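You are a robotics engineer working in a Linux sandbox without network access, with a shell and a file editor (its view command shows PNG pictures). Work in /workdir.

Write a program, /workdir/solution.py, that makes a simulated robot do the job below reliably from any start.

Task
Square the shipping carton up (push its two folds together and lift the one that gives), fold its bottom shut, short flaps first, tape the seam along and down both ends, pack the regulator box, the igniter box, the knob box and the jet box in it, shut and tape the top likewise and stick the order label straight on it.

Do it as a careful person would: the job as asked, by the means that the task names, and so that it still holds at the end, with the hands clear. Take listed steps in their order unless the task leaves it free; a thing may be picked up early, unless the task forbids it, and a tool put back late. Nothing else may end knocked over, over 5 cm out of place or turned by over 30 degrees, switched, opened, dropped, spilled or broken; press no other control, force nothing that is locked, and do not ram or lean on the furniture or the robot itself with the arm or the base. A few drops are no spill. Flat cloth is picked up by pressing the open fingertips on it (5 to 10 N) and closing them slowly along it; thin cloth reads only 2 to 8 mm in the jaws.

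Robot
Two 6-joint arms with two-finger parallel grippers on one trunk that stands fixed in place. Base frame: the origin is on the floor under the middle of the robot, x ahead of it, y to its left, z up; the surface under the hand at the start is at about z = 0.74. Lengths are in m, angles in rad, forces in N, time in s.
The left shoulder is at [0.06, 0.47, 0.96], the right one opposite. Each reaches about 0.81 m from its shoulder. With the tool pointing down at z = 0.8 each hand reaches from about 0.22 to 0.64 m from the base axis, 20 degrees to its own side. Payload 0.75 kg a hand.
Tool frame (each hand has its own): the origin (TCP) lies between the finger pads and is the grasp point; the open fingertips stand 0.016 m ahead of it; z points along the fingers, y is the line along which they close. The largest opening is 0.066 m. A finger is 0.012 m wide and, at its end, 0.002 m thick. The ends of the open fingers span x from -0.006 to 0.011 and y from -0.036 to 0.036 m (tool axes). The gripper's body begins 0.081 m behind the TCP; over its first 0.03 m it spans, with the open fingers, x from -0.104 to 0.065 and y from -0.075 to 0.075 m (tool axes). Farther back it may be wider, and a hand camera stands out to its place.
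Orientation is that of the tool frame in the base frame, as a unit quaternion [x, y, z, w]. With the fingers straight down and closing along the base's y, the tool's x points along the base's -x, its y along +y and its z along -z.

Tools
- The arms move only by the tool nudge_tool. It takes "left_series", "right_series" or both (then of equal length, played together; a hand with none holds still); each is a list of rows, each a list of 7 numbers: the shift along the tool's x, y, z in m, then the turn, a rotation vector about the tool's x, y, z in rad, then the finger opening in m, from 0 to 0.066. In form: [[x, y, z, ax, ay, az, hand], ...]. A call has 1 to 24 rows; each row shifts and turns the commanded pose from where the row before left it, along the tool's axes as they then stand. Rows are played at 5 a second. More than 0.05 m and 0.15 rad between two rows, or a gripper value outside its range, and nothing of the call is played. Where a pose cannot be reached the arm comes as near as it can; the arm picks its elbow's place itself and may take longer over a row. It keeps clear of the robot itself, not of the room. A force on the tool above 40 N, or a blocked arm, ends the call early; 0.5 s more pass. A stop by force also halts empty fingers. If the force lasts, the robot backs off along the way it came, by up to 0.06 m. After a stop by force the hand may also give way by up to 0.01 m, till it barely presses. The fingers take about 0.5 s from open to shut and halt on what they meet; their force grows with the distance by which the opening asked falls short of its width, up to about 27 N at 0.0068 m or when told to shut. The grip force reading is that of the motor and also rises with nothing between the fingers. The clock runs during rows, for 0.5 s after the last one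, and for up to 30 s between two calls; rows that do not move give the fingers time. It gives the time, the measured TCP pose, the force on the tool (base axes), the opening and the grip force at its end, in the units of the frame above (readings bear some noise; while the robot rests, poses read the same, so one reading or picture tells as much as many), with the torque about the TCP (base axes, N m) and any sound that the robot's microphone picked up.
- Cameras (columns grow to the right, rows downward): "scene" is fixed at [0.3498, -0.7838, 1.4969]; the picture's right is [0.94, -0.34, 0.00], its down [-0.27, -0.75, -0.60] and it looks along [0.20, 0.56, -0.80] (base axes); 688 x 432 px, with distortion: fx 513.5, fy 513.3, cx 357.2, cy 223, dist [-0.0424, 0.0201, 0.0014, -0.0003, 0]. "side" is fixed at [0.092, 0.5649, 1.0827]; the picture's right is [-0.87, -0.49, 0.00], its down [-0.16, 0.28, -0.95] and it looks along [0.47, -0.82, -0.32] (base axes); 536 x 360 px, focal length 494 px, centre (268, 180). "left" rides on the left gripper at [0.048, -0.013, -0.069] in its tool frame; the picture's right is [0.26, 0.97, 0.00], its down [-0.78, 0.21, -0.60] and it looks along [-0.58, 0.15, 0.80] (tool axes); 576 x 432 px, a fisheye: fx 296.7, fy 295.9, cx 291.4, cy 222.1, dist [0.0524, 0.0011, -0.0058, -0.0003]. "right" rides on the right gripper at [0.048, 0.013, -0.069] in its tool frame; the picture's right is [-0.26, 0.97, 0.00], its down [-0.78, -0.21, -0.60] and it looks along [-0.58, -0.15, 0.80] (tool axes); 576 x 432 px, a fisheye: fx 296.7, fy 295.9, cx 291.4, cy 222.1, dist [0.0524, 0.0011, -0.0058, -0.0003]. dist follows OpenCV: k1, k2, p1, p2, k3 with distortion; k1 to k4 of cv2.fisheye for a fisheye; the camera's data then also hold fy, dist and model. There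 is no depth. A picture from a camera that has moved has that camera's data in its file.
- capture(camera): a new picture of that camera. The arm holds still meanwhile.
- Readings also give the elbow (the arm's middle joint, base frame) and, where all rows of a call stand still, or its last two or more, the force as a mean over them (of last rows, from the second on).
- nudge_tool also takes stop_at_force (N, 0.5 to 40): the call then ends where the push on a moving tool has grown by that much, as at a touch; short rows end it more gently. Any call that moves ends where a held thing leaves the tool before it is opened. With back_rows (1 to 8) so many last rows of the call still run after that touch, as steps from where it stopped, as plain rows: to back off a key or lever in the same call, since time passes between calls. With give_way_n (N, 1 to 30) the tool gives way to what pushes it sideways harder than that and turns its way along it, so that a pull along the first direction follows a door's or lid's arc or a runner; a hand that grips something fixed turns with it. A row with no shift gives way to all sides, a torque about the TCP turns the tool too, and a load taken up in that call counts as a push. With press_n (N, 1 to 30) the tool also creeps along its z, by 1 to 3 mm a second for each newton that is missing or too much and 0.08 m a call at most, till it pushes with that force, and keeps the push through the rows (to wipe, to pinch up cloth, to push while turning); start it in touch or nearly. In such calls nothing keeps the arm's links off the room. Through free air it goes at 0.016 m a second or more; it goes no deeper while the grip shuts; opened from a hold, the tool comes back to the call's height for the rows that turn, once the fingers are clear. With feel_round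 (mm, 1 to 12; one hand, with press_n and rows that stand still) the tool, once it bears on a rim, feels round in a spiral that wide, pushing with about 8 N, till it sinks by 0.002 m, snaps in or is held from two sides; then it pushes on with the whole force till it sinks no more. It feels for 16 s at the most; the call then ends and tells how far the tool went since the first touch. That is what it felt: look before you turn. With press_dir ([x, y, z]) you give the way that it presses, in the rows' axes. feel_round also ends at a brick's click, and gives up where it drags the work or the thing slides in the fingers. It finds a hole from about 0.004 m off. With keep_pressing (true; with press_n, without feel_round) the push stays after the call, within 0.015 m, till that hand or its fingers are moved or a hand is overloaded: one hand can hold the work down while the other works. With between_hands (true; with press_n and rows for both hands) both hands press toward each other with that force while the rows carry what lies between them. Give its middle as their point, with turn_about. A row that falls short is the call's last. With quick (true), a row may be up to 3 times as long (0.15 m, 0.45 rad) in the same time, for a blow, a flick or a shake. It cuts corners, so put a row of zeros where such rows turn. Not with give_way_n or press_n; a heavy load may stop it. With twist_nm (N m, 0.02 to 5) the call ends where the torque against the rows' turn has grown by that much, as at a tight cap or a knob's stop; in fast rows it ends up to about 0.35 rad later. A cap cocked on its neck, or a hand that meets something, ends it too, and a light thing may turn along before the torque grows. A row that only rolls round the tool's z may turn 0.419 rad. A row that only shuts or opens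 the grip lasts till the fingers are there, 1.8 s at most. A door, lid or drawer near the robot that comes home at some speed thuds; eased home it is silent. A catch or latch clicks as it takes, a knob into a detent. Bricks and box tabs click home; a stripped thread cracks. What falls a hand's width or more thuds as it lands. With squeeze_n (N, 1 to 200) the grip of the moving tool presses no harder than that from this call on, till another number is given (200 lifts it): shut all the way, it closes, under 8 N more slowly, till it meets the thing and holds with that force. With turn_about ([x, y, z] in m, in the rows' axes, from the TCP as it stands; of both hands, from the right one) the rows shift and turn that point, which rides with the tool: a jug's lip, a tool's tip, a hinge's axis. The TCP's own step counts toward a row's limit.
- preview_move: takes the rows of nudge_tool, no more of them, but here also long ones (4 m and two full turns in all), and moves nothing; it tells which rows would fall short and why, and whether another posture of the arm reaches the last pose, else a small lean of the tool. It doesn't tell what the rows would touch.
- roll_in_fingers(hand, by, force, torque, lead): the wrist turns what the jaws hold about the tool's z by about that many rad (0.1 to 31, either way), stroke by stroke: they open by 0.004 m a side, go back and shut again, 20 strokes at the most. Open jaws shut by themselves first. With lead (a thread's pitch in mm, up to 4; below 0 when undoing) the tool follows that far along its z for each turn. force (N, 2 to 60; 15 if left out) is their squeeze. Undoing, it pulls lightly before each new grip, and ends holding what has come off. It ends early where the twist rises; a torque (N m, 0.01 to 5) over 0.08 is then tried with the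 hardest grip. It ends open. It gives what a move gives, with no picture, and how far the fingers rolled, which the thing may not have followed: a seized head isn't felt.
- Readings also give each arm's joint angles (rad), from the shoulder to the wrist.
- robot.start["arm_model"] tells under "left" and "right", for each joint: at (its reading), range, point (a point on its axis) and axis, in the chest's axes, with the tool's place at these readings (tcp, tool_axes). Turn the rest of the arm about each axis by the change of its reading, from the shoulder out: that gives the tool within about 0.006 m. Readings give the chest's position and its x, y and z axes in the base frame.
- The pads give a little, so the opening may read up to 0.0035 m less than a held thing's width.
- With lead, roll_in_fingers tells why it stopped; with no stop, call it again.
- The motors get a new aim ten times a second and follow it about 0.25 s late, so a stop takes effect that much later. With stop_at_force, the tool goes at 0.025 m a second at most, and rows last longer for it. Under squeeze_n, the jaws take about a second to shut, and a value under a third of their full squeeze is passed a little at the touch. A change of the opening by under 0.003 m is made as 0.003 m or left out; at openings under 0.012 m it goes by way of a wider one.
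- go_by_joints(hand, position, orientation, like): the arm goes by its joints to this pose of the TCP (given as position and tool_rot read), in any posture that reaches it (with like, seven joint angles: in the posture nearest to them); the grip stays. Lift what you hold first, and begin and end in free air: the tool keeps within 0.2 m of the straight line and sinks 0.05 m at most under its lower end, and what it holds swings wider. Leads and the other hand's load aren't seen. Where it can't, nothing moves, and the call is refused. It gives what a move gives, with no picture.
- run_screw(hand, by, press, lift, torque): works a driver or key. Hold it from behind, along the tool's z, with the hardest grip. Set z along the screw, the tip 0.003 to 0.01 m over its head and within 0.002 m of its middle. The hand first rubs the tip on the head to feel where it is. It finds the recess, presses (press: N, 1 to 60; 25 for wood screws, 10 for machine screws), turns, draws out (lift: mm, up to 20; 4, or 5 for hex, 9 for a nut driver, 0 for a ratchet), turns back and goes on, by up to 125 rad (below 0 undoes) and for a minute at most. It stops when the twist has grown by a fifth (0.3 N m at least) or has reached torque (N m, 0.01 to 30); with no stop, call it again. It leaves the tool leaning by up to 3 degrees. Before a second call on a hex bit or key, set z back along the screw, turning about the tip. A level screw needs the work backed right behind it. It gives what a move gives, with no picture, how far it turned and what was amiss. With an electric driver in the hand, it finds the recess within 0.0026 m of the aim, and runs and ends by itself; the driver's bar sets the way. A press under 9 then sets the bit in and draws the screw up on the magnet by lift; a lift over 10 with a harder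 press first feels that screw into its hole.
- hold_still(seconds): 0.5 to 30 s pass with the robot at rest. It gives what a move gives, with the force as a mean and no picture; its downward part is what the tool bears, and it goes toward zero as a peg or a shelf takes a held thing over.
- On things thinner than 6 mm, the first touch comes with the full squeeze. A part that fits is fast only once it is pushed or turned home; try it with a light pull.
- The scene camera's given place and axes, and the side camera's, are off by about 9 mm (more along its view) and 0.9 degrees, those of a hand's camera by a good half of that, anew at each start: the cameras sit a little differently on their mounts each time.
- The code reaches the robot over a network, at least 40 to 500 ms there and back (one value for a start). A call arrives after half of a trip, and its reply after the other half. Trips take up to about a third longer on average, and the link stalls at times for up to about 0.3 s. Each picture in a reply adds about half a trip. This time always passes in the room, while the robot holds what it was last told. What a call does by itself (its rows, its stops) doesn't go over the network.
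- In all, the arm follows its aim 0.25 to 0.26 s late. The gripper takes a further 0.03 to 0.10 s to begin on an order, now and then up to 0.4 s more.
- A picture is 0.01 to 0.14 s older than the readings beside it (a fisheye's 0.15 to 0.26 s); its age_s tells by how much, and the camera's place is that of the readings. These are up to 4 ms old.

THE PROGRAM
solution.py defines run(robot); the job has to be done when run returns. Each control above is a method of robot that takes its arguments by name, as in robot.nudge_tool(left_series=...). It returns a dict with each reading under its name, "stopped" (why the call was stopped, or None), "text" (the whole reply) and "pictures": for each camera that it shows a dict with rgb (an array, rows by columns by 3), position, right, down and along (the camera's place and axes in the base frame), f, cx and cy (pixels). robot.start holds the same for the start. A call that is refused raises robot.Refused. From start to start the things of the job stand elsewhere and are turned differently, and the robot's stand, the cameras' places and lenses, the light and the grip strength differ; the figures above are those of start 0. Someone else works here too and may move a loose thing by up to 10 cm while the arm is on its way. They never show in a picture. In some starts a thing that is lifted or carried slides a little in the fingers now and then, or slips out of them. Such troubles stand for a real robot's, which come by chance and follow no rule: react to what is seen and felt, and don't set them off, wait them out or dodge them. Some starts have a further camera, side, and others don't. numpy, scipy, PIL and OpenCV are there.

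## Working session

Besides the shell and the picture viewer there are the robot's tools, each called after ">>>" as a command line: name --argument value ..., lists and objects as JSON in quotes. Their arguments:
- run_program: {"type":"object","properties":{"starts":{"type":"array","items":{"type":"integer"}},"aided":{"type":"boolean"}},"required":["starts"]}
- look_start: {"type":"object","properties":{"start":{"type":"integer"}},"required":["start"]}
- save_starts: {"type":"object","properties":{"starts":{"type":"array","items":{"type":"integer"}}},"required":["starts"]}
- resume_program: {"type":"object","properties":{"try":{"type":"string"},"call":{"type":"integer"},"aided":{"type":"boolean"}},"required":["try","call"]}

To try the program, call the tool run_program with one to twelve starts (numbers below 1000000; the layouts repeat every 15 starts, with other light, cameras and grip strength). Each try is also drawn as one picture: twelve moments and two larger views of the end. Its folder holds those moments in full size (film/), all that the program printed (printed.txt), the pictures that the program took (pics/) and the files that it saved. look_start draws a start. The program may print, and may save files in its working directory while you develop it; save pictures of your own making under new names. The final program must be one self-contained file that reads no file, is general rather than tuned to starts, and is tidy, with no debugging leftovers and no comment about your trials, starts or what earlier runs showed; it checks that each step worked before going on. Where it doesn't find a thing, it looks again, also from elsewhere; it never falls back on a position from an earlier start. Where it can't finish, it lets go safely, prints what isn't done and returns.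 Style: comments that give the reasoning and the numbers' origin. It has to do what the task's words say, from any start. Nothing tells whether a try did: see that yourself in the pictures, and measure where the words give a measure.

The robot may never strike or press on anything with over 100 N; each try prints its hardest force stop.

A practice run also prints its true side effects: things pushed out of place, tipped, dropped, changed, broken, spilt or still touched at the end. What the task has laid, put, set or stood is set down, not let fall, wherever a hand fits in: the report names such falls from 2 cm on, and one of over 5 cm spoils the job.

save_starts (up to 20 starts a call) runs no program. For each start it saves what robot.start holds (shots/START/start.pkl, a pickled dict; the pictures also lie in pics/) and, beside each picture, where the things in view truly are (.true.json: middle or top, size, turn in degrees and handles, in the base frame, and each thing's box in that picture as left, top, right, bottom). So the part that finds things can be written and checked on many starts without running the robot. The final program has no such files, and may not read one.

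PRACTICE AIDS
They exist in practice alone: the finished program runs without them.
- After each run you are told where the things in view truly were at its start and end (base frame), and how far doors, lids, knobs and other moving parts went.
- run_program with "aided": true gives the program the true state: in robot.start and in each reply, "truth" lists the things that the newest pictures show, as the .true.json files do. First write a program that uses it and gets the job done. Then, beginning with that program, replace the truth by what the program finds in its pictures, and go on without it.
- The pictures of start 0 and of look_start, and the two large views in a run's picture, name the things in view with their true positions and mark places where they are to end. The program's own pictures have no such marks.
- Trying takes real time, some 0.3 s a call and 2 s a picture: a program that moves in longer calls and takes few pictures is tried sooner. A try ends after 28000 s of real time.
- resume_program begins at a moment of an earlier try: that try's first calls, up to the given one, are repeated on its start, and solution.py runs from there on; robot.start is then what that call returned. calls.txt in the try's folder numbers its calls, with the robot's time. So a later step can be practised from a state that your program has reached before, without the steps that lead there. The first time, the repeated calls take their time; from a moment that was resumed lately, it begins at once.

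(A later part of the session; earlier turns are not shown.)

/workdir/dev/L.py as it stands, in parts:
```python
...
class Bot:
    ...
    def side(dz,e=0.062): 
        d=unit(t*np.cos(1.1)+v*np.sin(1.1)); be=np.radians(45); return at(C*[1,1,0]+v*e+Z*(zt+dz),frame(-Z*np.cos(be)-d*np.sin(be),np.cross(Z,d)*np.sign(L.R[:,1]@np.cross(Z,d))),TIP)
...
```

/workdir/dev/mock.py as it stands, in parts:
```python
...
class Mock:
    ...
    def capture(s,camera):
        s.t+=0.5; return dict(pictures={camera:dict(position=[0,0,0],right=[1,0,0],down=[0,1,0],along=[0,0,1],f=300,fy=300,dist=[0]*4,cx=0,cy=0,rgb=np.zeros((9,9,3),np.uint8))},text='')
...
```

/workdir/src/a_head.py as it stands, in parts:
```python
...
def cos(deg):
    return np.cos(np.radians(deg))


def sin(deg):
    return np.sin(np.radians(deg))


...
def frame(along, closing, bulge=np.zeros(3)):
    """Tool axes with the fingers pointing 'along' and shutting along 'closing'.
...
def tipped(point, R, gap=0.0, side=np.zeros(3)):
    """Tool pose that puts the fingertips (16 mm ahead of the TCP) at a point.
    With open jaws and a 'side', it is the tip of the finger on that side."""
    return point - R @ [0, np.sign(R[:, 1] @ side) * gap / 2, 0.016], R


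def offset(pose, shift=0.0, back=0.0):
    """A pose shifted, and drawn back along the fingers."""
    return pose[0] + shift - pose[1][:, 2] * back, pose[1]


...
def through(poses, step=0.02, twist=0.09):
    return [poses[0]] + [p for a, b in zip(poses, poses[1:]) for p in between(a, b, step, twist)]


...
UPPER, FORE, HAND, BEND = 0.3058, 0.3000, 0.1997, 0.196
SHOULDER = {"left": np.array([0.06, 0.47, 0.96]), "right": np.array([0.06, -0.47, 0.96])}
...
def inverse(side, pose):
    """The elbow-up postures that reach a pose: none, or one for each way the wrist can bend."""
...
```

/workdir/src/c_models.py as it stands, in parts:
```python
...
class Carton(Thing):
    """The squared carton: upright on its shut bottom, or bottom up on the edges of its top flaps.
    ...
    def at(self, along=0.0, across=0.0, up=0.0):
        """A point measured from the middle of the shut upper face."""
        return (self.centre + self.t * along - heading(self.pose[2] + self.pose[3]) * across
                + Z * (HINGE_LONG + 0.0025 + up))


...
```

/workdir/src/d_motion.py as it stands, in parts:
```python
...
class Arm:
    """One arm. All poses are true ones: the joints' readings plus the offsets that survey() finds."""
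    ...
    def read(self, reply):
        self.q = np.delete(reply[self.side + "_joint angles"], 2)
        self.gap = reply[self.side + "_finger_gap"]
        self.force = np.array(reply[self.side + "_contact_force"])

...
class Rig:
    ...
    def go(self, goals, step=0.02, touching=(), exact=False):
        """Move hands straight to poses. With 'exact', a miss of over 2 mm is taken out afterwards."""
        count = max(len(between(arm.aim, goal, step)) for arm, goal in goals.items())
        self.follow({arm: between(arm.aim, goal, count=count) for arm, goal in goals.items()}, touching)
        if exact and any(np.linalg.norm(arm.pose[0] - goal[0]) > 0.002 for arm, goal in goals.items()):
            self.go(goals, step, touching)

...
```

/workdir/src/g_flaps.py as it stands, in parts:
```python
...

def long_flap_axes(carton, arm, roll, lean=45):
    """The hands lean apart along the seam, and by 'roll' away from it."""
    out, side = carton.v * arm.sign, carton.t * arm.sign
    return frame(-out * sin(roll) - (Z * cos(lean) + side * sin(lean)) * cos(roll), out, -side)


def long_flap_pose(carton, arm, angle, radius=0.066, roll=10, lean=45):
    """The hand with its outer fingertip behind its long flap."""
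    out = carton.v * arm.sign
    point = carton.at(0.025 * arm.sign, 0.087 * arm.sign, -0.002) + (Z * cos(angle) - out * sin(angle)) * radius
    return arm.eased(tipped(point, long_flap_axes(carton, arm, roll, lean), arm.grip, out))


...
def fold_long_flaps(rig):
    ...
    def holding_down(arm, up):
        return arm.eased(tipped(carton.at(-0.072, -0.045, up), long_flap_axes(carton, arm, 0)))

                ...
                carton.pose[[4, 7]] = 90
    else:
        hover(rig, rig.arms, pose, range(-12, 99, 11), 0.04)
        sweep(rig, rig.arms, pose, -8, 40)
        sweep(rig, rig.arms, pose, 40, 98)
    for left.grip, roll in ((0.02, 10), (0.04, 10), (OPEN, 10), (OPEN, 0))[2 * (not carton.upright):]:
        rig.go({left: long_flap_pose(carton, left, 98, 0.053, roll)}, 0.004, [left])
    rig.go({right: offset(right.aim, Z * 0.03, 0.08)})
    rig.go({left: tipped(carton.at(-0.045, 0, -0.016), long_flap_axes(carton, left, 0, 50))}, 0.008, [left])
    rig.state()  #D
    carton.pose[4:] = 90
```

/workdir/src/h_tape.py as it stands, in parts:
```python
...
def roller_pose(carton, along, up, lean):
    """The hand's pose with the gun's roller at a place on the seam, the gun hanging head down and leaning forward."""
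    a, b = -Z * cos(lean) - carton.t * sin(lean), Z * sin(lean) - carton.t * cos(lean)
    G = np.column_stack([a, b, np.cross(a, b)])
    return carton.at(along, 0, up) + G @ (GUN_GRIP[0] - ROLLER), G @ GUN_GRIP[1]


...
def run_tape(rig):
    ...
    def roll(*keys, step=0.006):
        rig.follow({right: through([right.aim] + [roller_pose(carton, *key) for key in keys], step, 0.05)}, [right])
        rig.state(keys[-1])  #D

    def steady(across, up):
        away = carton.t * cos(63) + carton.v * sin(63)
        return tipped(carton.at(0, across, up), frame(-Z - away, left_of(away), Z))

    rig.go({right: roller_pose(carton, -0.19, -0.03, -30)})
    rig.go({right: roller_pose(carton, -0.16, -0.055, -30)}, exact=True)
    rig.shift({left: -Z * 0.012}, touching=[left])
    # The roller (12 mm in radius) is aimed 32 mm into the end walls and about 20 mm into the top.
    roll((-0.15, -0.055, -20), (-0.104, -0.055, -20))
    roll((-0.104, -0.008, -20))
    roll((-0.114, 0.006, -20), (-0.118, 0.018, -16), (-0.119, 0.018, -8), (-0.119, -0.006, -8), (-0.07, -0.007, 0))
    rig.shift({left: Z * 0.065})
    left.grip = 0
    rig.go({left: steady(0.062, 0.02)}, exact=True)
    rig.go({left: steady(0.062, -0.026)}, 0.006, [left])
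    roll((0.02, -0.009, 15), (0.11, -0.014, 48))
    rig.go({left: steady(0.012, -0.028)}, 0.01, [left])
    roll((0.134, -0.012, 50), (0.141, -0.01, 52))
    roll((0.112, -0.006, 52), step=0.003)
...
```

```bash
cd /workdir && python3 - <<'E'
p='src/g_flaps.py'; s=open(p).read()
s=s.replace("def long_flap_axes(carton, arm, roll, lean=45):","def long_flap_axes(carton, arm, roll, lean):")
s=s.replace("radius=0.066, roll=10, lean=45):","radius=0.066, roll=10, lean=35):").replace("carton.at(0.025 * arm.sign, 0.087","carton.at(0.03 * arm.sign, 0.087")
s=s.replace("long_flap_axes(carton, arm, 0)))","long_flap_axes(carton, arm, 0, 45)))")
s=s.replace("tipped(carton.at(-0.045, 0, -0.016), long_flap_axes(carton, left, 0, 50))","tipped(carton.at(-0.02, 0.004, -0.016), long_flap_axes(carton, left, 0, 38))")
open(p,'w').write(s)
p='src/h_tape.py'; s=open(p).read()
s=s.replace("    rig.go({right: roller_pose(carton, -0.16, -0.055, -30)}, exact=True)","    rig.go({right: roller_pose(carton, -0.16, -0.066, -30)}, exact=True)")
s=s.replace("    roll((-0.15, -0.055, -20), (-0.104, -0.055, -20))\n","    roll((-0.145, -0.06, -24), (-0.104, -0.05, -24))\n    rig.robot.capture(camera='side')  #D\n")
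s=s.replace("    roll((-0.104, -0.008, -20))\n","    roll((-0.104, -0.008, -24))\n    rig.robot.capture(camera='side')  #D\n")
s=s.replace("    roll((-0.114, 0.006, -20), (-0.118, 0.018, -16), (-0.119, 0.018, -8), (-0.119, -0.006, -8), (-0.07, -0.007, 0))","    roll((-0.108, 0.01, -22), (-0.112, 0.03, -14))\n    roll((-0.11, -0.006, -8))\n    roll((-0.07, -0.007, 0))\n    rig.robot.capture(camera='side')  #D")
open(p,'w').write(s)
E
dev/cfg "('075',12)" 15 dev/gs.py
```

```text
(no output)
```

>>> resume_program --try "075_start3" --call 408 --aided true

```text
start 3: the program ran to its end; ended at 1002 s after 55 calls; force stops 0; side effects: spares front top is still touched; sp gun is still touched; picture: runs/076_start3/film.png
truly, at the start (base frame, m): shipping carton middle [0.454, -0.134, 0.742], turned -90.0 degrees; regulator box middle [0.306, 0.097, 0.759], turned -164.0 degrees; shipping carton inside top [0.409, -0.134, 0.828], turned -90.0 degrees; igniter box middle [0.399, 0.242, 0.755], turned -28.0 degrees; knob box middle [0.455, 0.037, 0.759], turned 141.0 degrees; jet box middle [0.523, 0.246, 0.753], turned -146.0 degrees; order label middle [0.574, 0.142, 0.815], turned -90.0 degrees; shipping carton front bottom flap middle [0.36, -0.134, 0.742], turned to 0.0 degrees (shut 90.0, open 0.0); shipping carton left bottom flap middle [0.364, -0.098, 0.749], turned to 0.0 degrees (shut 90.0, open 0.0); shipping carton back bottom flap middle [0.36, -0.303, 0.752], turned to 0.0 degrees (shut 90.0, open 0.0); shipping carton left wall middle [0.454, -0.098, 0.749], turned to 2.0 degrees (shut 90.0, open 0.0); shipping carton back wall middle [0.454, -0.303, 0.752], turned to 178.0 degrees (shut 90.0, open 0.0); shipping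 carton right bottom flap middle [0.364, -0.339, 0.745], turned to -0.0 degrees (shut 90.0, open 0.0); shipping carton right wall middle [0.454, -0.339, 0.745], turned to 2.0 degrees (shut 90.0, open 0.0); shipping carton front top flap middle [0.548, -0.134, 0.742], turned to 0.0 degrees (shut 90.0, open 0.0); shipping carton left top flap middle [0.544, -0.098, 0.749], turned to 0.0 degrees (shut 90.0, open 0.0)
truly, at the end (base frame, m): shipping carton middle [0.493, -0.012, 0.792], turned -45.0 degrees; regulator box middle [0.478, -0.116, 0.766], turned -135.0 degrees; shipping carton inside top [0.431, -0.073, 0.748], turned -45.0 degrees; igniter box middle [0.475, -0.117, 0.8], turned 46.0 degrees; knob box middle [0.422, -0.064, 0.764], turned 136.0 degrees; jet box middle [0.426, -0.069, 0.796], turned -44.0 degrees; order label middle [0.574, 0.142, 0.815], turned -90.0 degrees; shipping carton front top flap middle [0.462, -0.042, 0.843], turned to 90.2 degrees (shut 90.0, open 0.0); red tape gun middle [0.515, -0.154, 0.995], turned 96.0 degrees; shipping carton left top flap middle [0.377, -0.018, 0.839], turned to 90.2 degrees (shut 90.0, open 0.0); shipping carton right top flap middle [0.487, -0.13, 0.839], turned to 90.0 degrees (shut 90.0, open 0.0); shipping carton back top flap middle [0.402, -0.106, 0.843], turned to 90.3 degrees (shut 90.0, open 0.0); shipping carton front bottom flap middle [0.462, -0.042, 0.742], turned to 90.0 degrees (shut 90.0, open 0.0); shipping carton right wall middle [0.518, -0.16, 0.792], turned to 88.9 degrees (shut 90.0, open 0.0); shipping carton left bottom flap middle [0.377, -0.018, 0.745], turned to 89.7 degrees (shut 90.0, open 0.0); shipping carton right bottom flap middle [0.487, -0.13, 0.745], turned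 to 89.7 degrees (shut 90.0, open 0.0)
truly, parts that move: shipping carton front bottom flap turns from 90 (shut) to 0 (open) degrees: 0 at the start, 0 to 90.1 on the way, 90 at the end; shipping carton left bottom flap turns from 90 (shut) to 0 (open) degrees: 0 at the start, 0 to 89.8 on the way, 89.7 at the end; shipping carton back bottom flap turns from 90 (shut) to 0 (open) degrees: 0 at the start, 0 to 90 on the way, 90 at the end; shipping carton left wall turns from 90 (shut) to 0 (open) degrees: 2 at the start, 2 to 89 on the way, 88.9 at the end; shipping carton back wall turns from 90 (shut) to 0 (open) degrees: 178 at the start, 91 to 178 on the way, 91.1 at the end; shipping carton right bottom flap turns from 90 (shut) to 0 (open) degrees: -0 at the start, -0 to 89.8 on the way, 89.7 at the end; shipping carton right wall turns from 90 (shut) to 0 (open) degrees: 2 at the start, 2 to 89 on the way, 88.9 at the end; shipping carton front top flap turns from 90 (shut) to 0 (open) degrees: 0 at the start, -24.2 to 90.3 on the way, 90.2 at the end
Not done from 'tape_seam' on: a hand cannot follow its path
```

```bash
cd /workdir && dev/lg 'gun|STEP|TROU|SAVED|locate|stop|label|heard' 170 | uniq | sed 's/ [bflr]bf=90//g'; dev/lg ' l \[' 100 | sed -n '5,14p'
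```

```text
STEP 13 fold_long_flaps
SAVED 13 076_start3 call 430
STEP 14 tape_seam
 locate carton [0.82 93] [0.423 -0.072 135.117 90.696 91.562 89.878 90.577 90] moved [39.077 -39.422 1.042]
 locate tape gun [0.93 87] [0.474 -0.553 10.634] moved [5.347 6.631 0.259]
 locate tape gun [0.64 99] [0.474 -0.554 10.733] moved [-0.216 -1.394 0.099]
SAVED gun 076_start3 call 447
 heard: rip
 gun roller [-160 -12 -59] believed [-124 -4 -56] lean -17 twist [-1 0 4] F [12 -3 -7]
 heard: snap, rip
 gun roller [-161 -12 -22] believed [-123 -6 -19] lean -16 twist [0 0 5] F [5 -4 -9]
 heard: rip
 gun roller [-138 2 26] believed [-112 -3 28] lean -14 twist [0 3 0] F [9 2 -5]
 heard: rip
 gun roller [-123 4 11] believed [-104 5 8] lean -14 twist [0 1 -2] F [7 1 8]
 heard: rip
 gun roller [-86 5 11] believed [-71 4 8] lean -3 twist [1 1 -3] F [6 2 2]
 heard: rip
TROUBLE a hand cannot follow its path
922 l [0.377 0.014 0.863] miss [4 -4 14] [-1 -2 0] F [2 -1 1] g 20.2
924 l [0.373 0.009 0.867] miss [7 -3 16] [-1 -2 0] F [0 5 2] g 40.3
925 l [0.364 0.002 0.868] miss [9 -2 15] [-1 -2 0] F [2 3 3] g 65.9
927 l [0.364 -0.003 0.863] miss [8 -2 14] [-1 -1 0] F [-2 9 10] g 65.9
931 l [0.395 -0.043 0.861] miss [2 -6 19] [-1 -1 0] F [-8 10 14] g 65.9
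978 l [0.398 -0.046 0.861] miss [5 -10 31] [-3 -2 0] F [-6 5 25] g 65.9
995 l [0.394 -0.037 0.897] miss [1 0 2] [0 0 0] F [0 2 -4] g 65.9
999 l [0.47 -0.017 0.874] miss [0 -1 -3] [0 0 0] F [-10 6 0] g 0.0
1000 l [0.469 -0.015 0.876] miss [0 1 -1] [0 1 0] F [9 -8 -2] g 0.0
1002 l [0.474 -0.025 0.86] miss [5 -8 30] [-3 -1 0] F [4 -3 15] g 0.0
```

```bash
cd /workdir && dev/lg 'NO CHAIN' 300; cd runs/076_start3; python3 - <<'E'
import cv2,glob,numpy as np
fs=sorted(glob.glob('pics/*side.png'))[-3:]
ims=[cv2.resize(cv2.imread(f)[60:260,160:370],None,fx=2,fy=2,interpolation=cv2.INTER_CUBIC) for f in fs]
cv2.imwrite('/tmp/m.png',np.hstack(ims))
E
```

```text
NO CHAIN [('right', array([0.542, 0.159, 1.934, 2.206, 0.226, -2.236]), array([0.499, -0.143, 1.02]), array([0.268, 0.088, 0.979]))]
```

View /tmp/m.png

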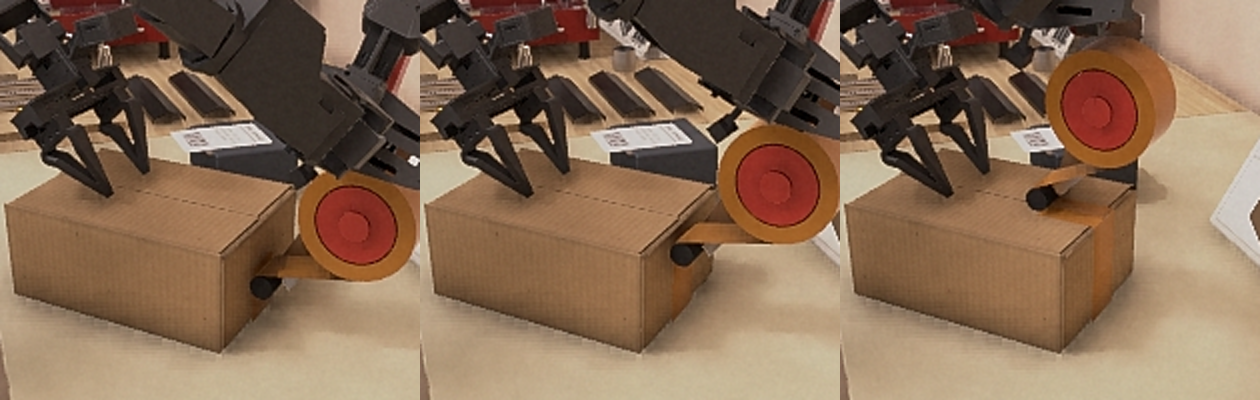

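```bash
cd /workdir && cat > /tmp/t1.py <<'E'
exec(open('/workdir/dev/vt.py').read())
a=Arm('right')
keys=[(-0.19,-0.03,-30),(-0.16,-0.055,-30),(-0.104,-0.055,-20),(-0.104,-0.008,-20),(-0.112,0.03,-14),(-0.07,-0.007,0),(0.02,-0.009,15),(0.11,-0.014,48),(0.141,-0.01,52),(0.112,-0.008,52),(0.112,-0.05,52),(0.14,-0.057,45),(0.15,-0.057,20),(0.16,-0.057,8),(0.24,-0.057,8)]
for up in (False,True):
  for tilt in (22,28,32,36,40,45):
    GUN_GRIP=np.array([-0.04, -0.016, -0.004]), frame([sin(tilt), 0, -cos(tilt)], -Y)
    out=[]
    for st,co in (((0.39,-0.035),140),((0.386,-0.032),134),((0.41,-0.025),140),((0.39,-0.035),146),((0.41,-0.06),138)):
        c=Carton(up,st,co); P=through([roller_pose(c,*k) for k in keys],0.005,0.03)
        q5=[min(abs(q[4]) for q in inverse('right',p)) if inverse('right',p) else -1 for p in P]; i=np.argmin(q5)
        out.append(f"{q5[i]:.2f}/{inverse('right',P[i])[0][3]:.1f} @{i} r{max(np.linalg.norm(offset(p,back=HAND)[0]-SHOULDER['right']) for p in P):.3f}")
    print(up,tilt,out)
E
python3 /tmp/t1.py
```

```text
False 22 ['0.12/0.0 @74 r0.524', '0.11/0.0 @65 r0.563', '0.13/-0.1 @76 r0.533', '0.11/-0.1 @83 r0.544', '0.11/-0.0 @76 r0.511']
False 28 ['0.29/-0.1 @74 r0.543', '0.29/0.0 @65 r0.582', '0.31/-0.0 @75 r0.552', '0.28/-0.1 @82 r0.561', '0.28/-0.1 @76 r0.531']
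False 32 ['0.40/-0.1 @74 r0.557', '0.40/-0.0 @65 r0.596', '0.42/-0.1 @75 r0.565', '0.40/-0.1 @81 r0.573', '0.40/-0.0 @75 r0.544']Traceback (most recent call last):
  File "/tmp/t1.py", line 11, in <module>
    out.append(f"{q5[i]:.2f}/{inverse('right',P[i])[0][3]:.1f} @{i} r{max(np.linalg.norm(offset(p,back=HAND)[0]-SHOULDER['right']) for p in P):.3f}")
                              ~~~~~~~~~~~~~~~~~~~~~^^^
IndexError: list index out of range
```

```bash
cd /workdir; ls; wc -l src/*; cat dev/cfg; cat src/a_head.py
```

```text
__pycache__
dev
pics
runs
shots
solution.py
src
start0
  166 src/a_head.py
  299 src/b_vision.py
  112 src/c_models.py
  355 src/d_motion.py
  118 src/e_survey.py
  204 src/f_erect.py
  123 src/g_flaps.py
  101 src/h_tape.py
  193 src/i_boxes.py
   54 src/j_label.py
   37 src/y_run.py
 1762 total
#!/bin/bash
# cfg RESUME LAST [extra files]
cd /workdir; echo "RESUME, LAST = $1, $2  #D" > /tmp/cfg.py; shift; shift; dev/build /tmp/cfg.py "$@"
"""Erect a shipping carton, tape its bottom, pack four boxes, tape its top and label it.

Lengths are in m. Angles are in degrees wherever a helper such as heading() or
turn() takes them; joint angles and rotation vectors are in rad.
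"""
import re
from itertools import product

import cv2
import numpy as np
from scipy.spatial.transform import Rotation
import pickle, glob, time, os, sys  #D
np.set_printoptions(precision=3, suppress=True, linewidth=200)  #D
LOG = []  #D
def log(*a):  #D
    if not LOG: LOG.append(open('log.txt', 'w'))  #D
    print(*a, file=LOG[0], flush=True)  #D

X, Y, Z = np.eye(3)
TABLE = 0.74


class Trouble(Exception):
    """A step cannot be done or did not work."""


# ---------------------------------------------------------------- geometry

def unit(v):
    return np.asarray(v, float) / np.linalg.norm(v)


def cos(deg):
    return np.cos(np.radians(deg))


def sin(deg):
    return np.sin(np.radians(deg))


def heading(deg):
    return np.array([cos(deg), sin(deg), 0.0])


def bearing(v):
    return np.degrees(np.arctan2(v[1], v[0]))


def wrap(deg, period=360):
    return (deg + period / 2) % period - period / 2


def level(p, z=0.0):
    return np.array([p[0], p[1], z])


def left_of(v):
    return np.array([-v[1], v[0], 0.0])


def rot(w):
    return cv2.Rodrigues(np.asarray(w, float))[0]


def turn(axis, deg):
    return rot(axis * np.radians(deg))


def rotvec(R):
    return Rotation.from_matrix(R).as_rotvec()


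def frame(along, closing, bulge=np.zeros(3)):
    """Tool axes with the fingers pointing 'along' and shutting along 'closing'.
    With 'bulge', the hand's bulky side (the depth camera, on its -x) is turned that way."""
    z = unit(along)
    y = unit(closing - z * (closing @ z))
    if np.cross(y, z) @ bulge > 0:
        y = -y
    return np.column_stack([np.cross(y, z), y, z])


def tipped(point, R, gap=0.0, side=np.zeros(3)):
    """Tool pose that puts the fingertips (16 mm ahead of the TCP) at a point.
    With open jaws and a 'side', it is the tip of the finger on that side."""
    return point - R @ [0, np.sign(R[:, 1] @ side) * gap / 2, 0.016], R


def offset(pose, shift=0.0, back=0.0):
    """A pose shifted, and drawn back along the fingers."""
    return pose[0] + shift - pose[1][:, 2] * back, pose[1]


def between(a, b, step=0.02, twist=0.09, count=None):
    """Evenly spaced poses after pose a, up to pose b."""
    w = rotvec(a[1].T @ b[1])
    count = count or int(max(1, np.ceil(np.linalg.norm(b[0] - a[0]) / step), np.ceil(np.linalg.norm(w) / twist)))
    return [(a[0] + (b[0] - a[0]) * s, a[1] @ rot(w * s)) for s in np.arange(1, count + 1) / count]


def through(poses, step=0.02, twist=0.09):
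    return [poses[0]] + [p for a, b in zip(poses, poses[1:]) for p in between(a, b, step, twist)]


def cuboid(low, high):
    """The six faces of a box, as corners (6, 4, 3)."""
    corners = np.array([[(low, high)[i >> k & 1][k] for k in range(3)] for i in range(8)], float)
    return corners[[[0, 1, 3, 2], [4, 5, 7, 6], [0, 1, 5, 4], [2, 3, 7, 6], [0, 2, 6, 4], [1, 3, 7, 5]]]


# -------------------------------------------------------------- kinematics
# Link lengths, the upper arm's bend and the joint ranges are those of
# robot.start["arm_model"]. The third of the seven joint readings never moves
# and is left out; the left arm mirrors the right one.

UPPER, FORE, HAND, BEND = 0.3058, 0.3000, 0.1997, 0.196
SHOULDER = {"left": np.array([0.06, 0.47, 0.96]), "right": np.array([0.06, -0.47, 0.96])}
MIRROR = {"left": np.array([-1, 1, 1, -1, 1, -1.0]), "right": np.ones(6)}
RANGE = np.array([[-3.054, 3.054], [-1.815, 1.222], [0.035, 3.106], [-3.054, 3.054], [-1.833, 2.199], [-3.054, 3.054]])
FLANGE = np.column_stack([-Z, Y, X])


def links(side, q):
    """Elbow, wrist, TCP and tool axes at joint angles q."""
    q = q * MIRROR[side]
    R = rot(Z * q[0])
    elbow = SHOULDER[side] + R @ rot(Y * (q[1] + BEND))[:, 2] * UPPER
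    R = R @ rot(Y * (q[1] + q[2] - np.pi / 2))
    wrist = elbow + R[:, 0] * FORE
    R = R @ rot(X * q[3]) @ rot(Y * q[4]) @ rot(X * q[5])
    return elbow, wrist, wrist + R[:, 0] * HAND, R @ FLANGE


def forward(side, q):
    return links(side, q)[2:]


def inverse(side, pose):
    """The elbow-up postures that reach a pose: none, or one for each way the wrist can bend."""
    w = pose[0] - pose[1][:, 2] * HAND - SHOULDER[side]
    d = np.linalg.norm(w)
    if not 0.1 < d < UPPER + FORE - 0.001:
        return []
    q1 = np.arctan2(w[1], w[0])
    q2 = np.arccos(w[2] / d) - np.arccos((UPPER**2 + d * d - FORE**2) / (2 * UPPER * d)) - BEND
    q3 = np.pi + BEND - np.arccos((UPPER**2 + FORE**2 - d * d) / (2 * UPPER * FORE))
    M = (rot(Z * q1) @ rot(Y * (q2 + q3 - np.pi / 2))).T @ pose[1] @ FLANGE.T
    found = [np.array([q1, q2, q3, np.arctan2(s * M[1, 0], -s * M[2, 0]), s * np.arccos(np.clip(M[0, 0], -1, 1)),
                       np.arctan2(s * M[0, 1], s * M[0, 2])]) * MIRROR[side] for s in (1, -1)]
    return [q for q in found if np.all((q > RANGE[:, 0]) & (q < RANGE[:, 1]))]


def nearest(side, pose, q):
    return min(inverse(side, pose), key=lambda k: np.abs(k - q).sum(), default=None)


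def advance(side, q, pose, splits=4):
    """The posture in which the hand arrives at a pose by the straight way from posture q; None if it would have to jump."""
    end = nearest(side, pose, q)
    if end is None or np.abs(end - q).max() < 0.5:
        return end
    if splits:
        q = advance(side, q, between(forward(side, q), pose, count=2)[0], splits - 1)
        return None if q is None else advance(side, q, pose, splits - 1)
    return None
```

```bash
cd /workdir; cat src/d_motion.py
```

```text
# ------------------------------------------------------------------ motion

OPEN = 0.066
REACH = 0.595   # shoulder to wrist; the arm is straight at 0.606 and weak near it
REST = np.array([-0.1, -0.5, 1.7, 0, 1.3, 0])   # hand drawn in, high, on its own side

# The hand as balls (x, y, z, radius in the tool frame), after the robot's description:
# the fingers' rail, the depth camera on -x, the fisheye on +x, the motor and the wrist.
BODY = np.array([[0, y, -0.098, 0.02] for y in (-0.055, -0.028, 0, 0.028, 0.055)]
                + [[-0.082, 0, -0.112, 0.028], [-0.045, 0, -0.115, 0.02], [0.044, 0, -0.072, 0.024],
                   [0.04, 0, -0.105, 0.022], [0, 0, -0.135, 0.035], [0, 0, -0.17, 0.04]])
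FINGER = np.array([[0, 0.001, 0.011, 0.005], [0, 0.002, 0, 0.006], [0, 0.005, -0.015, 0.008],
                   [0, 0.009, -0.035, 0.012], [0, 0.014, -0.06, 0.018]])


def hand_balls(pose, gap, load=None):
    finger = FINGER + [0, gap / 2, 0, 0]
    balls = np.vstack([BODY, finger, finger * [1, -1, 1, 1], *(load or ())])
    return np.column_stack([pose[0] + balls[:, :3] @ pose[1].T, balls[:, 3]])


def clearance(balls, faces):
    """Least distance from any ball to any of the (rectangular) faces."""
    offset = balls[:, None, :3] - faces[:, 0]
    for edge in (faces[:, 1] - faces[:, 0], faces[:, 3] - faces[:, 0]):
        share = np.clip((offset * edge).sum(-1) / ((edge * edge).sum(-1) + 1e-12), 0, 1)
        offset = offset - share[..., None] * edge
    return (np.linalg.norm(offset, axis=-1) - balls[:, 3:]).min()


def spacing(balls, others):
    return (np.linalg.norm(balls[:, None, :3] - others[:, :3], axis=-1) - balls[:, 3:] - others[:, 3]).min()


def friction_band(side, q):
    """Reading less command at which each joint comes to rest, after turning up and after turning down.

    Friction sets the band's width; the shoulder also sags, the more the farther the hand is out."""
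    _, wrist, tcp, _ = links(side, q)
    out = np.linalg.norm(level((wrist + tcp) / 2 - SHOULDER[side])) - 0.39
    middle = np.array([0, 0.2 + 3.2 * out, -0.1, 0, 0.15, 0])
    half = np.array([0.17, 1.0 + 1.4 * out, 0.45, 0.2, 0.25, 0.22])
    return np.radians([middle - half, middle + half])


class Arm:
    """One arm. All poses are true ones: the joints' readings plus the offsets that survey() finds."""

    def __init__(self, side):
        self.side, self.sign = side, 1 if side == "left" else -1
        self.offset, self.mount_error, self.table_tone = np.zeros(6), np.zeros(6), None
        self.grip, self.load = OPEN, None   # load: what the hand holds, as balls in the tool frame
        self.way = np.zeros(6, int)   # for each joint: 1 if it last turned downward

    def read(self, reply):
        self.q = np.delete(reply[self.side + "_joint angles"], 2)
        self.gap = reply[self.side + "_finger_gap"]
        self.force = np.array(reply[self.side + "_contact_force"])

    @property
    def pose(self):
        return forward(self.side, self.q + self.offset)

    @property
    def aim(self):
        """Where the hand was last meant to be. What it presses on keeps it from there."""
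        return forward(self.side, self.aim_q + self.offset)

    def postures(self, poses, start=None):
        """The ways to pass through all poses without a jump, each as an array of joint readings."""
        if max(np.linalg.norm(p - R[:, 2] * HAND - SHOULDER[self.side]) for p, R in poses) > REACH + 0.008 * (start is not None):
            return []
        found = []
        for q in inverse(self.side, poses[0]) if start is None else [start + self.offset]:
            chain = []
            for pose in poses:
                q = advance(self.side, q, pose)
                if q is None:
                    break
                chain.append(q - self.offset)
            else:
                margin = 0.06 * (start is None)
                if np.all((chain > RANGE[:, 0] + margin) & (chain < RANGE[:, 1] - margin)):
                    found.append(np.array(chain))
        return found

    def reaches(self, poses):
        """Whether the arm can follow the poses with its wrist well bent forward. Near straight, it whirls."""
        return any(chain[:, 4].min() > 0.25 for chain in self.postures(poses))

    def eased(self, pose):
        """The pose, leaned about the line through its fingertips just as far as the arm's reach requires."""
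        tips = offset(pose, back=-0.016)[0]
        for lean in sorted(np.arange(-45, 45, 0.5), key=abs):
            leaned = tipped(tips, pose[1] @ turn(Y, lean))
            if np.linalg.norm(offset(leaned, back=HAND)[0] - SHOULDER[self.side]) < REACH - 0.012:
                return leaned
        return pose

    def balls(self, q):
        elbow, wrist, tcp, R = links(self.side, q + self.offset)
        forearm = [[*(wrist + (elbow - wrist) * s), 0.04] for s in np.linspace(0, 1, 6)]
        return np.vstack([hand_balls((tcp, R), self.grip, self.load), forearm])

    def rows(self, chain):
        """Rows for nudge_tool that lead along joint postures, with the friction allowed for."""
        rows = []
        for q in chain:
            moved = np.abs(q - self.aim_q) > 0.0015
            self.way = np.where(moved, q < self.aim_q, self.way)
            self.aim_q = np.where(moved, q, self.aim_q)
            p, R = forward(self.side, q - friction_band(self.side, q)[self.way, range(6)])
            shift, spin = self.sent[1].T @ (p - self.sent[0]), rotvec(self.sent[1].T @ R)
            shift *= min(1, 0.049 / (np.linalg.norm(shift) + 1e-12))
            spin *= min(1, 0.148 / (np.linalg.norm(spin) + 1e-12))
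            self.sent = self.sent[0] + self.sent[1] @ shift, self.sent[1] @ rot(spin)
            rows.append([*map(float, shift), *map(float, spin), float(self.grip)])
        return rows

    def restart(self):
        """Take the reading as the command, as the robot does after a stop."""
        self.aim_q, self.sent = self.q.copy(), forward(self.side, self.q)

    def settle(self, before):
        """After a move in free air the joints that moved lie at the edge of their friction band.
        Counting from there makes the next move take out whatever miss is left."""
        band, sent = friction_band(self.side, self.q), nearest(self.side, self.sent, self.q)
        lag = np.clip(self.q - (self.q if sent is None else sent), *band)
        lag = np.where((self.q - before) * (1 - 2 * self.way) > 0.006, band[self.way, range(6)], lag)
        self.aim_q, self.sent = self.q.copy(), forward(self.side, self.q - lag)


class Stopped(Trouble):
    """The robot ended a move early."""


class Rig:
    """Both arms, and the things that they have to keep clear of."""

    def __init__(self, robot):
        self.robot, self.things = robot, {}
        self.left, self.right = self.arms = Arm("left"), Arm("right")
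        self.truth = {}  #D
        self.call("hold_still", seconds=0.5)
        for arm in self.arms:
            arm.restart()

    def call(self, name, **arguments):
        reply = getattr(self.robot, name)(**arguments)
        self.debug(reply)  #D
        if "left_joint angles" in reply:
            for arm in self.arms:
                arm.read(reply)
        return reply

    def play(self, chains, touching=()):
        """Lead arms along joint postures, together; the other arm holds still."""
        before = {arm: arm.q.copy() for arm in chains}
        first, stops, count = 0, 0, max(map(len, chains.values())) + 1
        while first < count:
            steps = range(first, min(first + 24, count))
            series = {arm.side + "_series": arm.rows([chains[arm][min(i, len(chains[arm]) - 1)] for i in steps])
                      if arm in chains else [[0.0] * 6 + [float(arm.grip)]] * len(steps) for arm in self.arms}
            reply = self.call("nudge_tool", **series)
            stop = reply["stopped"] or "out of reach" in reply["text"] and "a pose was out of reach"
            first += len(steps)
            if stop:
                self.report(chains, reply)  #D
                log(*[l[:300] for l in reply["text"].split("\n") if "reach" in l or "stopped" in l], [a.q.round(2) for a in chains])  #D
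                for arm in self.arms:
                    arm.restart()
                # The robot also stops when a flap that merely slid between the fingers comes out of them,
                # and when friction in the joints adds to an intended push and the sum reads 40 N.
                row, stops = re.search(r"row (\d+)", stop), stops + 1
                slid = "left the tool" in stop and all(arm.load is None for arm in self.arms)
                pushed = "force" in stop and touching
                if not row or stops > 3 or not (slid or pushed):
                    raise Stopped(stop)
                first = steps[0] + int(row[1]) + (4 if pushed else 0)
        self.report(chains, reply)  #D
        for arm in chains:
            if arm not in touching:
                arm.settle(before[arm])

    def follow(self, paths, touching=()):
        """Lead hands along equally many poses, a row to each; more where a joint would have to turn fast."""
        for _ in range(4):
            chains = {arm: arm.postures(path, arm.aim_q) for arm, path in paths.items()}
            if not all(chains.values()):
                log("NO CHAIN", [(a.side, a.aim_q, p[0][0], p[-1][0]) for a, p in paths.items() if not chains[a]])  #D
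                raise Trouble("a hand cannot follow its path")
            fast = np.max([np.abs(np.diff([arm.aim_q, *chains[arm][0]], axis=0)).max(1) for arm in paths], axis=0) > 0.25
            if not fast.any():
                break
            paths = {arm: [p for a, b, more in zip([arm.aim] + path, path, fast) for p in between(a, b, count=1 + more)]
                     for arm, path in paths.items()}
        self.play({arm: chain[0] for arm, chain in chains.items()}, touching)

    def go(self, goals, step=0.02, touching=(), exact=False):
        """Move hands straight to poses. With 'exact', a miss of over 2 mm is taken out afterwards."""
        count = max(len(between(arm.aim, goal, step)) for arm, goal in goals.items())
        self.follow({arm: between(arm.aim, goal, count=count) for arm, goal in goals.items()}, touching)
        if exact and any(np.linalg.norm(arm.pose[0] - goal[0]) > 0.002 for arm, goal in goals.items()):
            self.go(goals, step, touching)

    def shift(self, moves, **how):
        self.go({arm: (arm.aim[0] + move, arm.aim[1]) for arm, move in moves.items()}, **how)

    def jaws(self, gaps):
        for arm, gap in gaps.items():
            arm.grip = gap
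        reply = self.call("nudge_tool", **{arm.side + "_series": [[0.0] * 6 + [float(arm.grip)]] * 3 for arm in self.arms})
        log("jaws", [(a.side[0], round(a.gap * 1000, 1)) for a in gaps], reply["stopped"] or "")  #D
        if reply["stopped"]:
            for arm in self.arms:
                arm.restart()

    def grasp(self, arm, name, thinnest, thickest, load=()):
        """Shut the jaws and check by their opening that the thing is between them."""
        self.jaws({arm: 0})
        if not thinnest <= arm.gap <= thickest:
            raise Trouble(f"the {name} was not gripped")
        arm.load = list(load)

    def release(self, arm, gap):
        arm.load = None
        self.jaws({arm: min(gap, OPEN)})

    def faces(self, *skip):
        return np.concatenate([ROOM] + [t.solid() for t in self.things.values() if t not in skip])

    def other(self, arm):
        return self.arms[arm is self.left]

    def room(self, arm):
        """A function that gives how far this arm, in a posture, is from the things and the other arm."""
        faces, others = self.faces(), self.other(arm).balls(self.other(arm).q)
        return lambda q: min(clearance(arm.balls(q), faces), spacing(arm.balls(q), others))

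    def travel(self, arm, goal):
        """Go to a posture through free air, joint by joint, arching over or round what is in the way."""
        if spacing(arm.balls(goal), self.other(arm).balls(self.other(arm).q)) < 0.015:
            self.rest(self.other(arm))
        start, free = arm.aim_q, self.room(arm)
        s = np.linspace(0, 1, 25)
        need = np.minimum(0.03, np.minimum(free(start) + 0.2 * s, free(goal) + 0.2 * (1 - s)) - 0.004)
        best = -np.inf, None
        for arch in sorted(product((0, -0.3), np.arange(0, -0.9, -0.1), (0, 0.3, -0.3)), key=np.linalg.norm):
            def path(s, arch=arch):
                return start + np.outer(s, goal - start) + np.outer(np.sin(np.pi * s), [*arch, 0, 0, 0])
            margin = min(min(free(q) - n, q[2] - 0.4 + 1e-3, 3 - q[2]) for q, n in zip(path(s), need))
            best = max(best, (margin, path), key=lambda b: b[0])
            if margin >= 0:
                break
        log("travel", arm.side, goal.round(1), np.round(arch, 1), round(best[0], 3))  #D
        if best[0] < -0.025:
            raise Trouble(f"no free way for the {arm.side} arm")
        fine = best[1](np.linspace(0, 1, 121))
        poses = [forward(arm.side, q) for q in fine]
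        cost = np.cumsum([0] + [max(np.linalg.norm(b[0] - a[0]) / 0.035, np.linalg.norm(rotvec(a[1].T @ b[1])) / 0.13,
                                    np.abs(k - q).max() / 0.15) for a, b, q, k in zip(poses, poses[1:], fine, fine[1:])])
        marks = np.linspace(0, cost[-1], int(cost[-1]) + 3)[1:]
        self.play({arm: best[1](np.interp(marks, cost + np.arange(121) * 1e-9, np.linspace(0, 1, 121)))})
        if np.abs(arm.q - goal).max() > 0.3:
            raise Trouble(f"the {arm.side} arm ended in another posture")

    def choose(self, arm, options):
        """Of options (cost, poses, tag), take the cheapest that the arm can follow.
        Returns its tag and the posture to begin in. A wrist bent backward counts extra."""
        best = np.inf, None, None
        for cost, poses, tag in sorted(options, key=lambda option: option[0]):
            if cost >= best[0]:
                break
            for chain in arm.postures(through(poses, 0.03, 0.15)):
                total = cost + 0.02 * np.abs(chain[0] - arm.q).sum() + 0.5 * (chain[0][4] < 0) + (np.abs(chain[:, 4]).min() < 0.2)
                best = min(best, (total, tag, chain[0]), key=lambda b: b[0])
        if best[2] is None:
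            raise Trouble(f"the {arm.side} hand cannot reach")
        return best[1:]

    def approach(self, arm, options, gap):
        """Choose among options, go to the first pose with the jaws at 'gap', and return the tag."""
        tag, q = self.choose(arm, options)
        arm.grip = gap
        self.travel(arm, q)
        return tag

    def rest(self, *arms):
        for arm in arms:
            if np.abs(arm.q - REST).max() > 0.1:
                self.travel(arm, REST)

    def look(self, arm):
        """A picture from where the hand is, once the soft joints have come to rest."""
        self.call("hold_still", seconds=0.5)
        picture = self.call("capture", camera=arm.side)["pictures"][arm.side]
        self.keep(arm, picture)  #D
        return Shot(arm, picture)

    def view(self, arm, eye, target, roll=0):
        """A picture of a target from about 'eye', with the hand rolled about so far from its easy posture."""
        arm.grip = OPEN
        free, options = self.room(arm), []
        # The fingers fill the picture's lower half, so the target is put 13 degrees above the middle.
        own = frame([-0.39, 0.1 * arm.sign, 0.914], Y)
        for back, extra in product((0, 0.04, 0.08, 0.12), (0, 25, -25, 50, -50)):
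            place = eye + unit(SHOULDER[arm.side] + Z * 0.2 - eye) * back
            gaze = unit(target - place)
            R = turn(gaze, roll + extra) @ frame(gaze, left_of(place - SHOULDER[arm.side])) @ own.T
            pose = place - R @ [0.048, -0.013 * arm.sign, -0.069], R
            options += [(back + abs(extra) / 500, q[0]) for q in arm.postures([pose]) if q[0][4] > 0.2]
        for _, q in sorted(options, key=lambda option: option[0]):
            if free(q) > 0.025:
                self.travel(arm, q)
                return self.look(arm)
        raise Trouble(f"the {arm.side} camera finds no place to look from")

    def debug(self, r):  #D
        self.clock = r.get("clock", getattr(self, "clock", 0))  #D
        self.now = {t["name"].replace("shipping carton ", "").replace("shipping ", ""): t for t in r.get("truth", [])} or getattr(self, "now", {})  #D
        self.truth.update(self.now)  #D
        for l in r["text"].split("\n"):  #D
            if l.startswith("heard"): log("   ", l[:100])  #D
    def report(self, chains, r):  #D
        for a in chains:  #D
            log(round(self.clock), a.side[0], a.pose[0], "miss", ((a.pose[0] - a.aim[0]) * 1000).round(), np.degrees(rotvec(a.pose[1] @ a.aim[1].T)).round(), "F", a.force.round(), "g", round(a.gap * 1000, 1), (r["stopped"] or "")[:90], "SHORT" * ("out of reach" in r["text"]))  #D
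    def state(self, tag=""):  #D
        t = self.now; c = t.get("carton")  #D
        s = " ".join(f"{''.join(w[0] for w in k.split())}={v['now']:.0f}" for k, v in sorted(t.items()) if "now" in v and abs(v["now"]) > 1.5 and k != "back wall")  #D
        if c: log("   >>", tag, c["centre"], c["yaw"], c["tilt"], s, *[(t[k]["centre"], t[k]["yaw"], t[k]["tilt"]) for k in t if k == tag])  #D
    def save(self, name):  #D
        things = {k: (t.pose, t.z, getattr(t, "upright", None)) for k, t in self.things.items()}  #D
        rest = {k: v for k, v in self.__dict__.items() if k not in ("robot", "things", "left", "right", "arms")}  #D
        pickle.dump((things, rest, [a.__dict__ for a in self.arms]), open(f"state_{name}.pkl", "wb")); log("SAVED", name, "clock", self.clock)  #D
    def resume(self):  #D
        if not RESUME: return 0  #D
        found = [pickle.load(open(f, "rb")) for run in RESUME[0].split() for f in glob.glob(f"/workdir/runs/{run}*/state_{RESUME[1]}.pkl")]  #D
        things, rest, arms = min(found, key=lambda d: abs(d[1]["clock"] - self.clock) + 10 * np.abs(d[2][0]["q"] - self.left.q).sum() + 10 * np.abs(d[2][1]["q"] - self.right.q).sum())  #D
        if abs(rest["clock"] - self.clock) > 4: raise SystemExit(f"wrong call: clock {self.clock} for {rest['clock']}")  #D
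        self.__dict__.update(rest)  #D
        for a, d in zip(self.arms, arms): a.__dict__.update(d); a.load = a.load if a.grip == 0 and a.gap > 0.002 else None  #D
        self.things = rebuild(things)  #D
        return RESUME[2] if len(RESUME) > 2 else RESUME[1] + 1  #D
    def keep(self, arm, picture):  #D
        self.count = getattr(self, "count", 0) + 1  #D
        log("shot", self.count, arm.side, arm.q.round(2))  #D
        pickle.dump(dict(side=arm.side, q=arm.q.copy(), pic=picture, truth=self.now, offset=arm.offset, mount=arm.mount_error, tone=arm.table_tone, things={k: (t.pose, t.z, getattr(t, 'upright', None)) for k, t in self.things.items()}), open(f"shot_{self.count:03d}.pkl", "wb"))  #D
def rebuild(things):  #D
    out, fresh = {}, {e[0].name: e[0] for e in wanted()}  #D
    for k, (pose, z, upright) in things.items():  #D
        t = fresh[k] if len(pose) == 3 else Thing("carton", "card", lying, pose, detail=20) if len(pose) == 4 else Carton(upright, pose, 0)  #D
        t.pose, t.z, out[k] = np.array(pose), z, t  #D
    return out  #D
```

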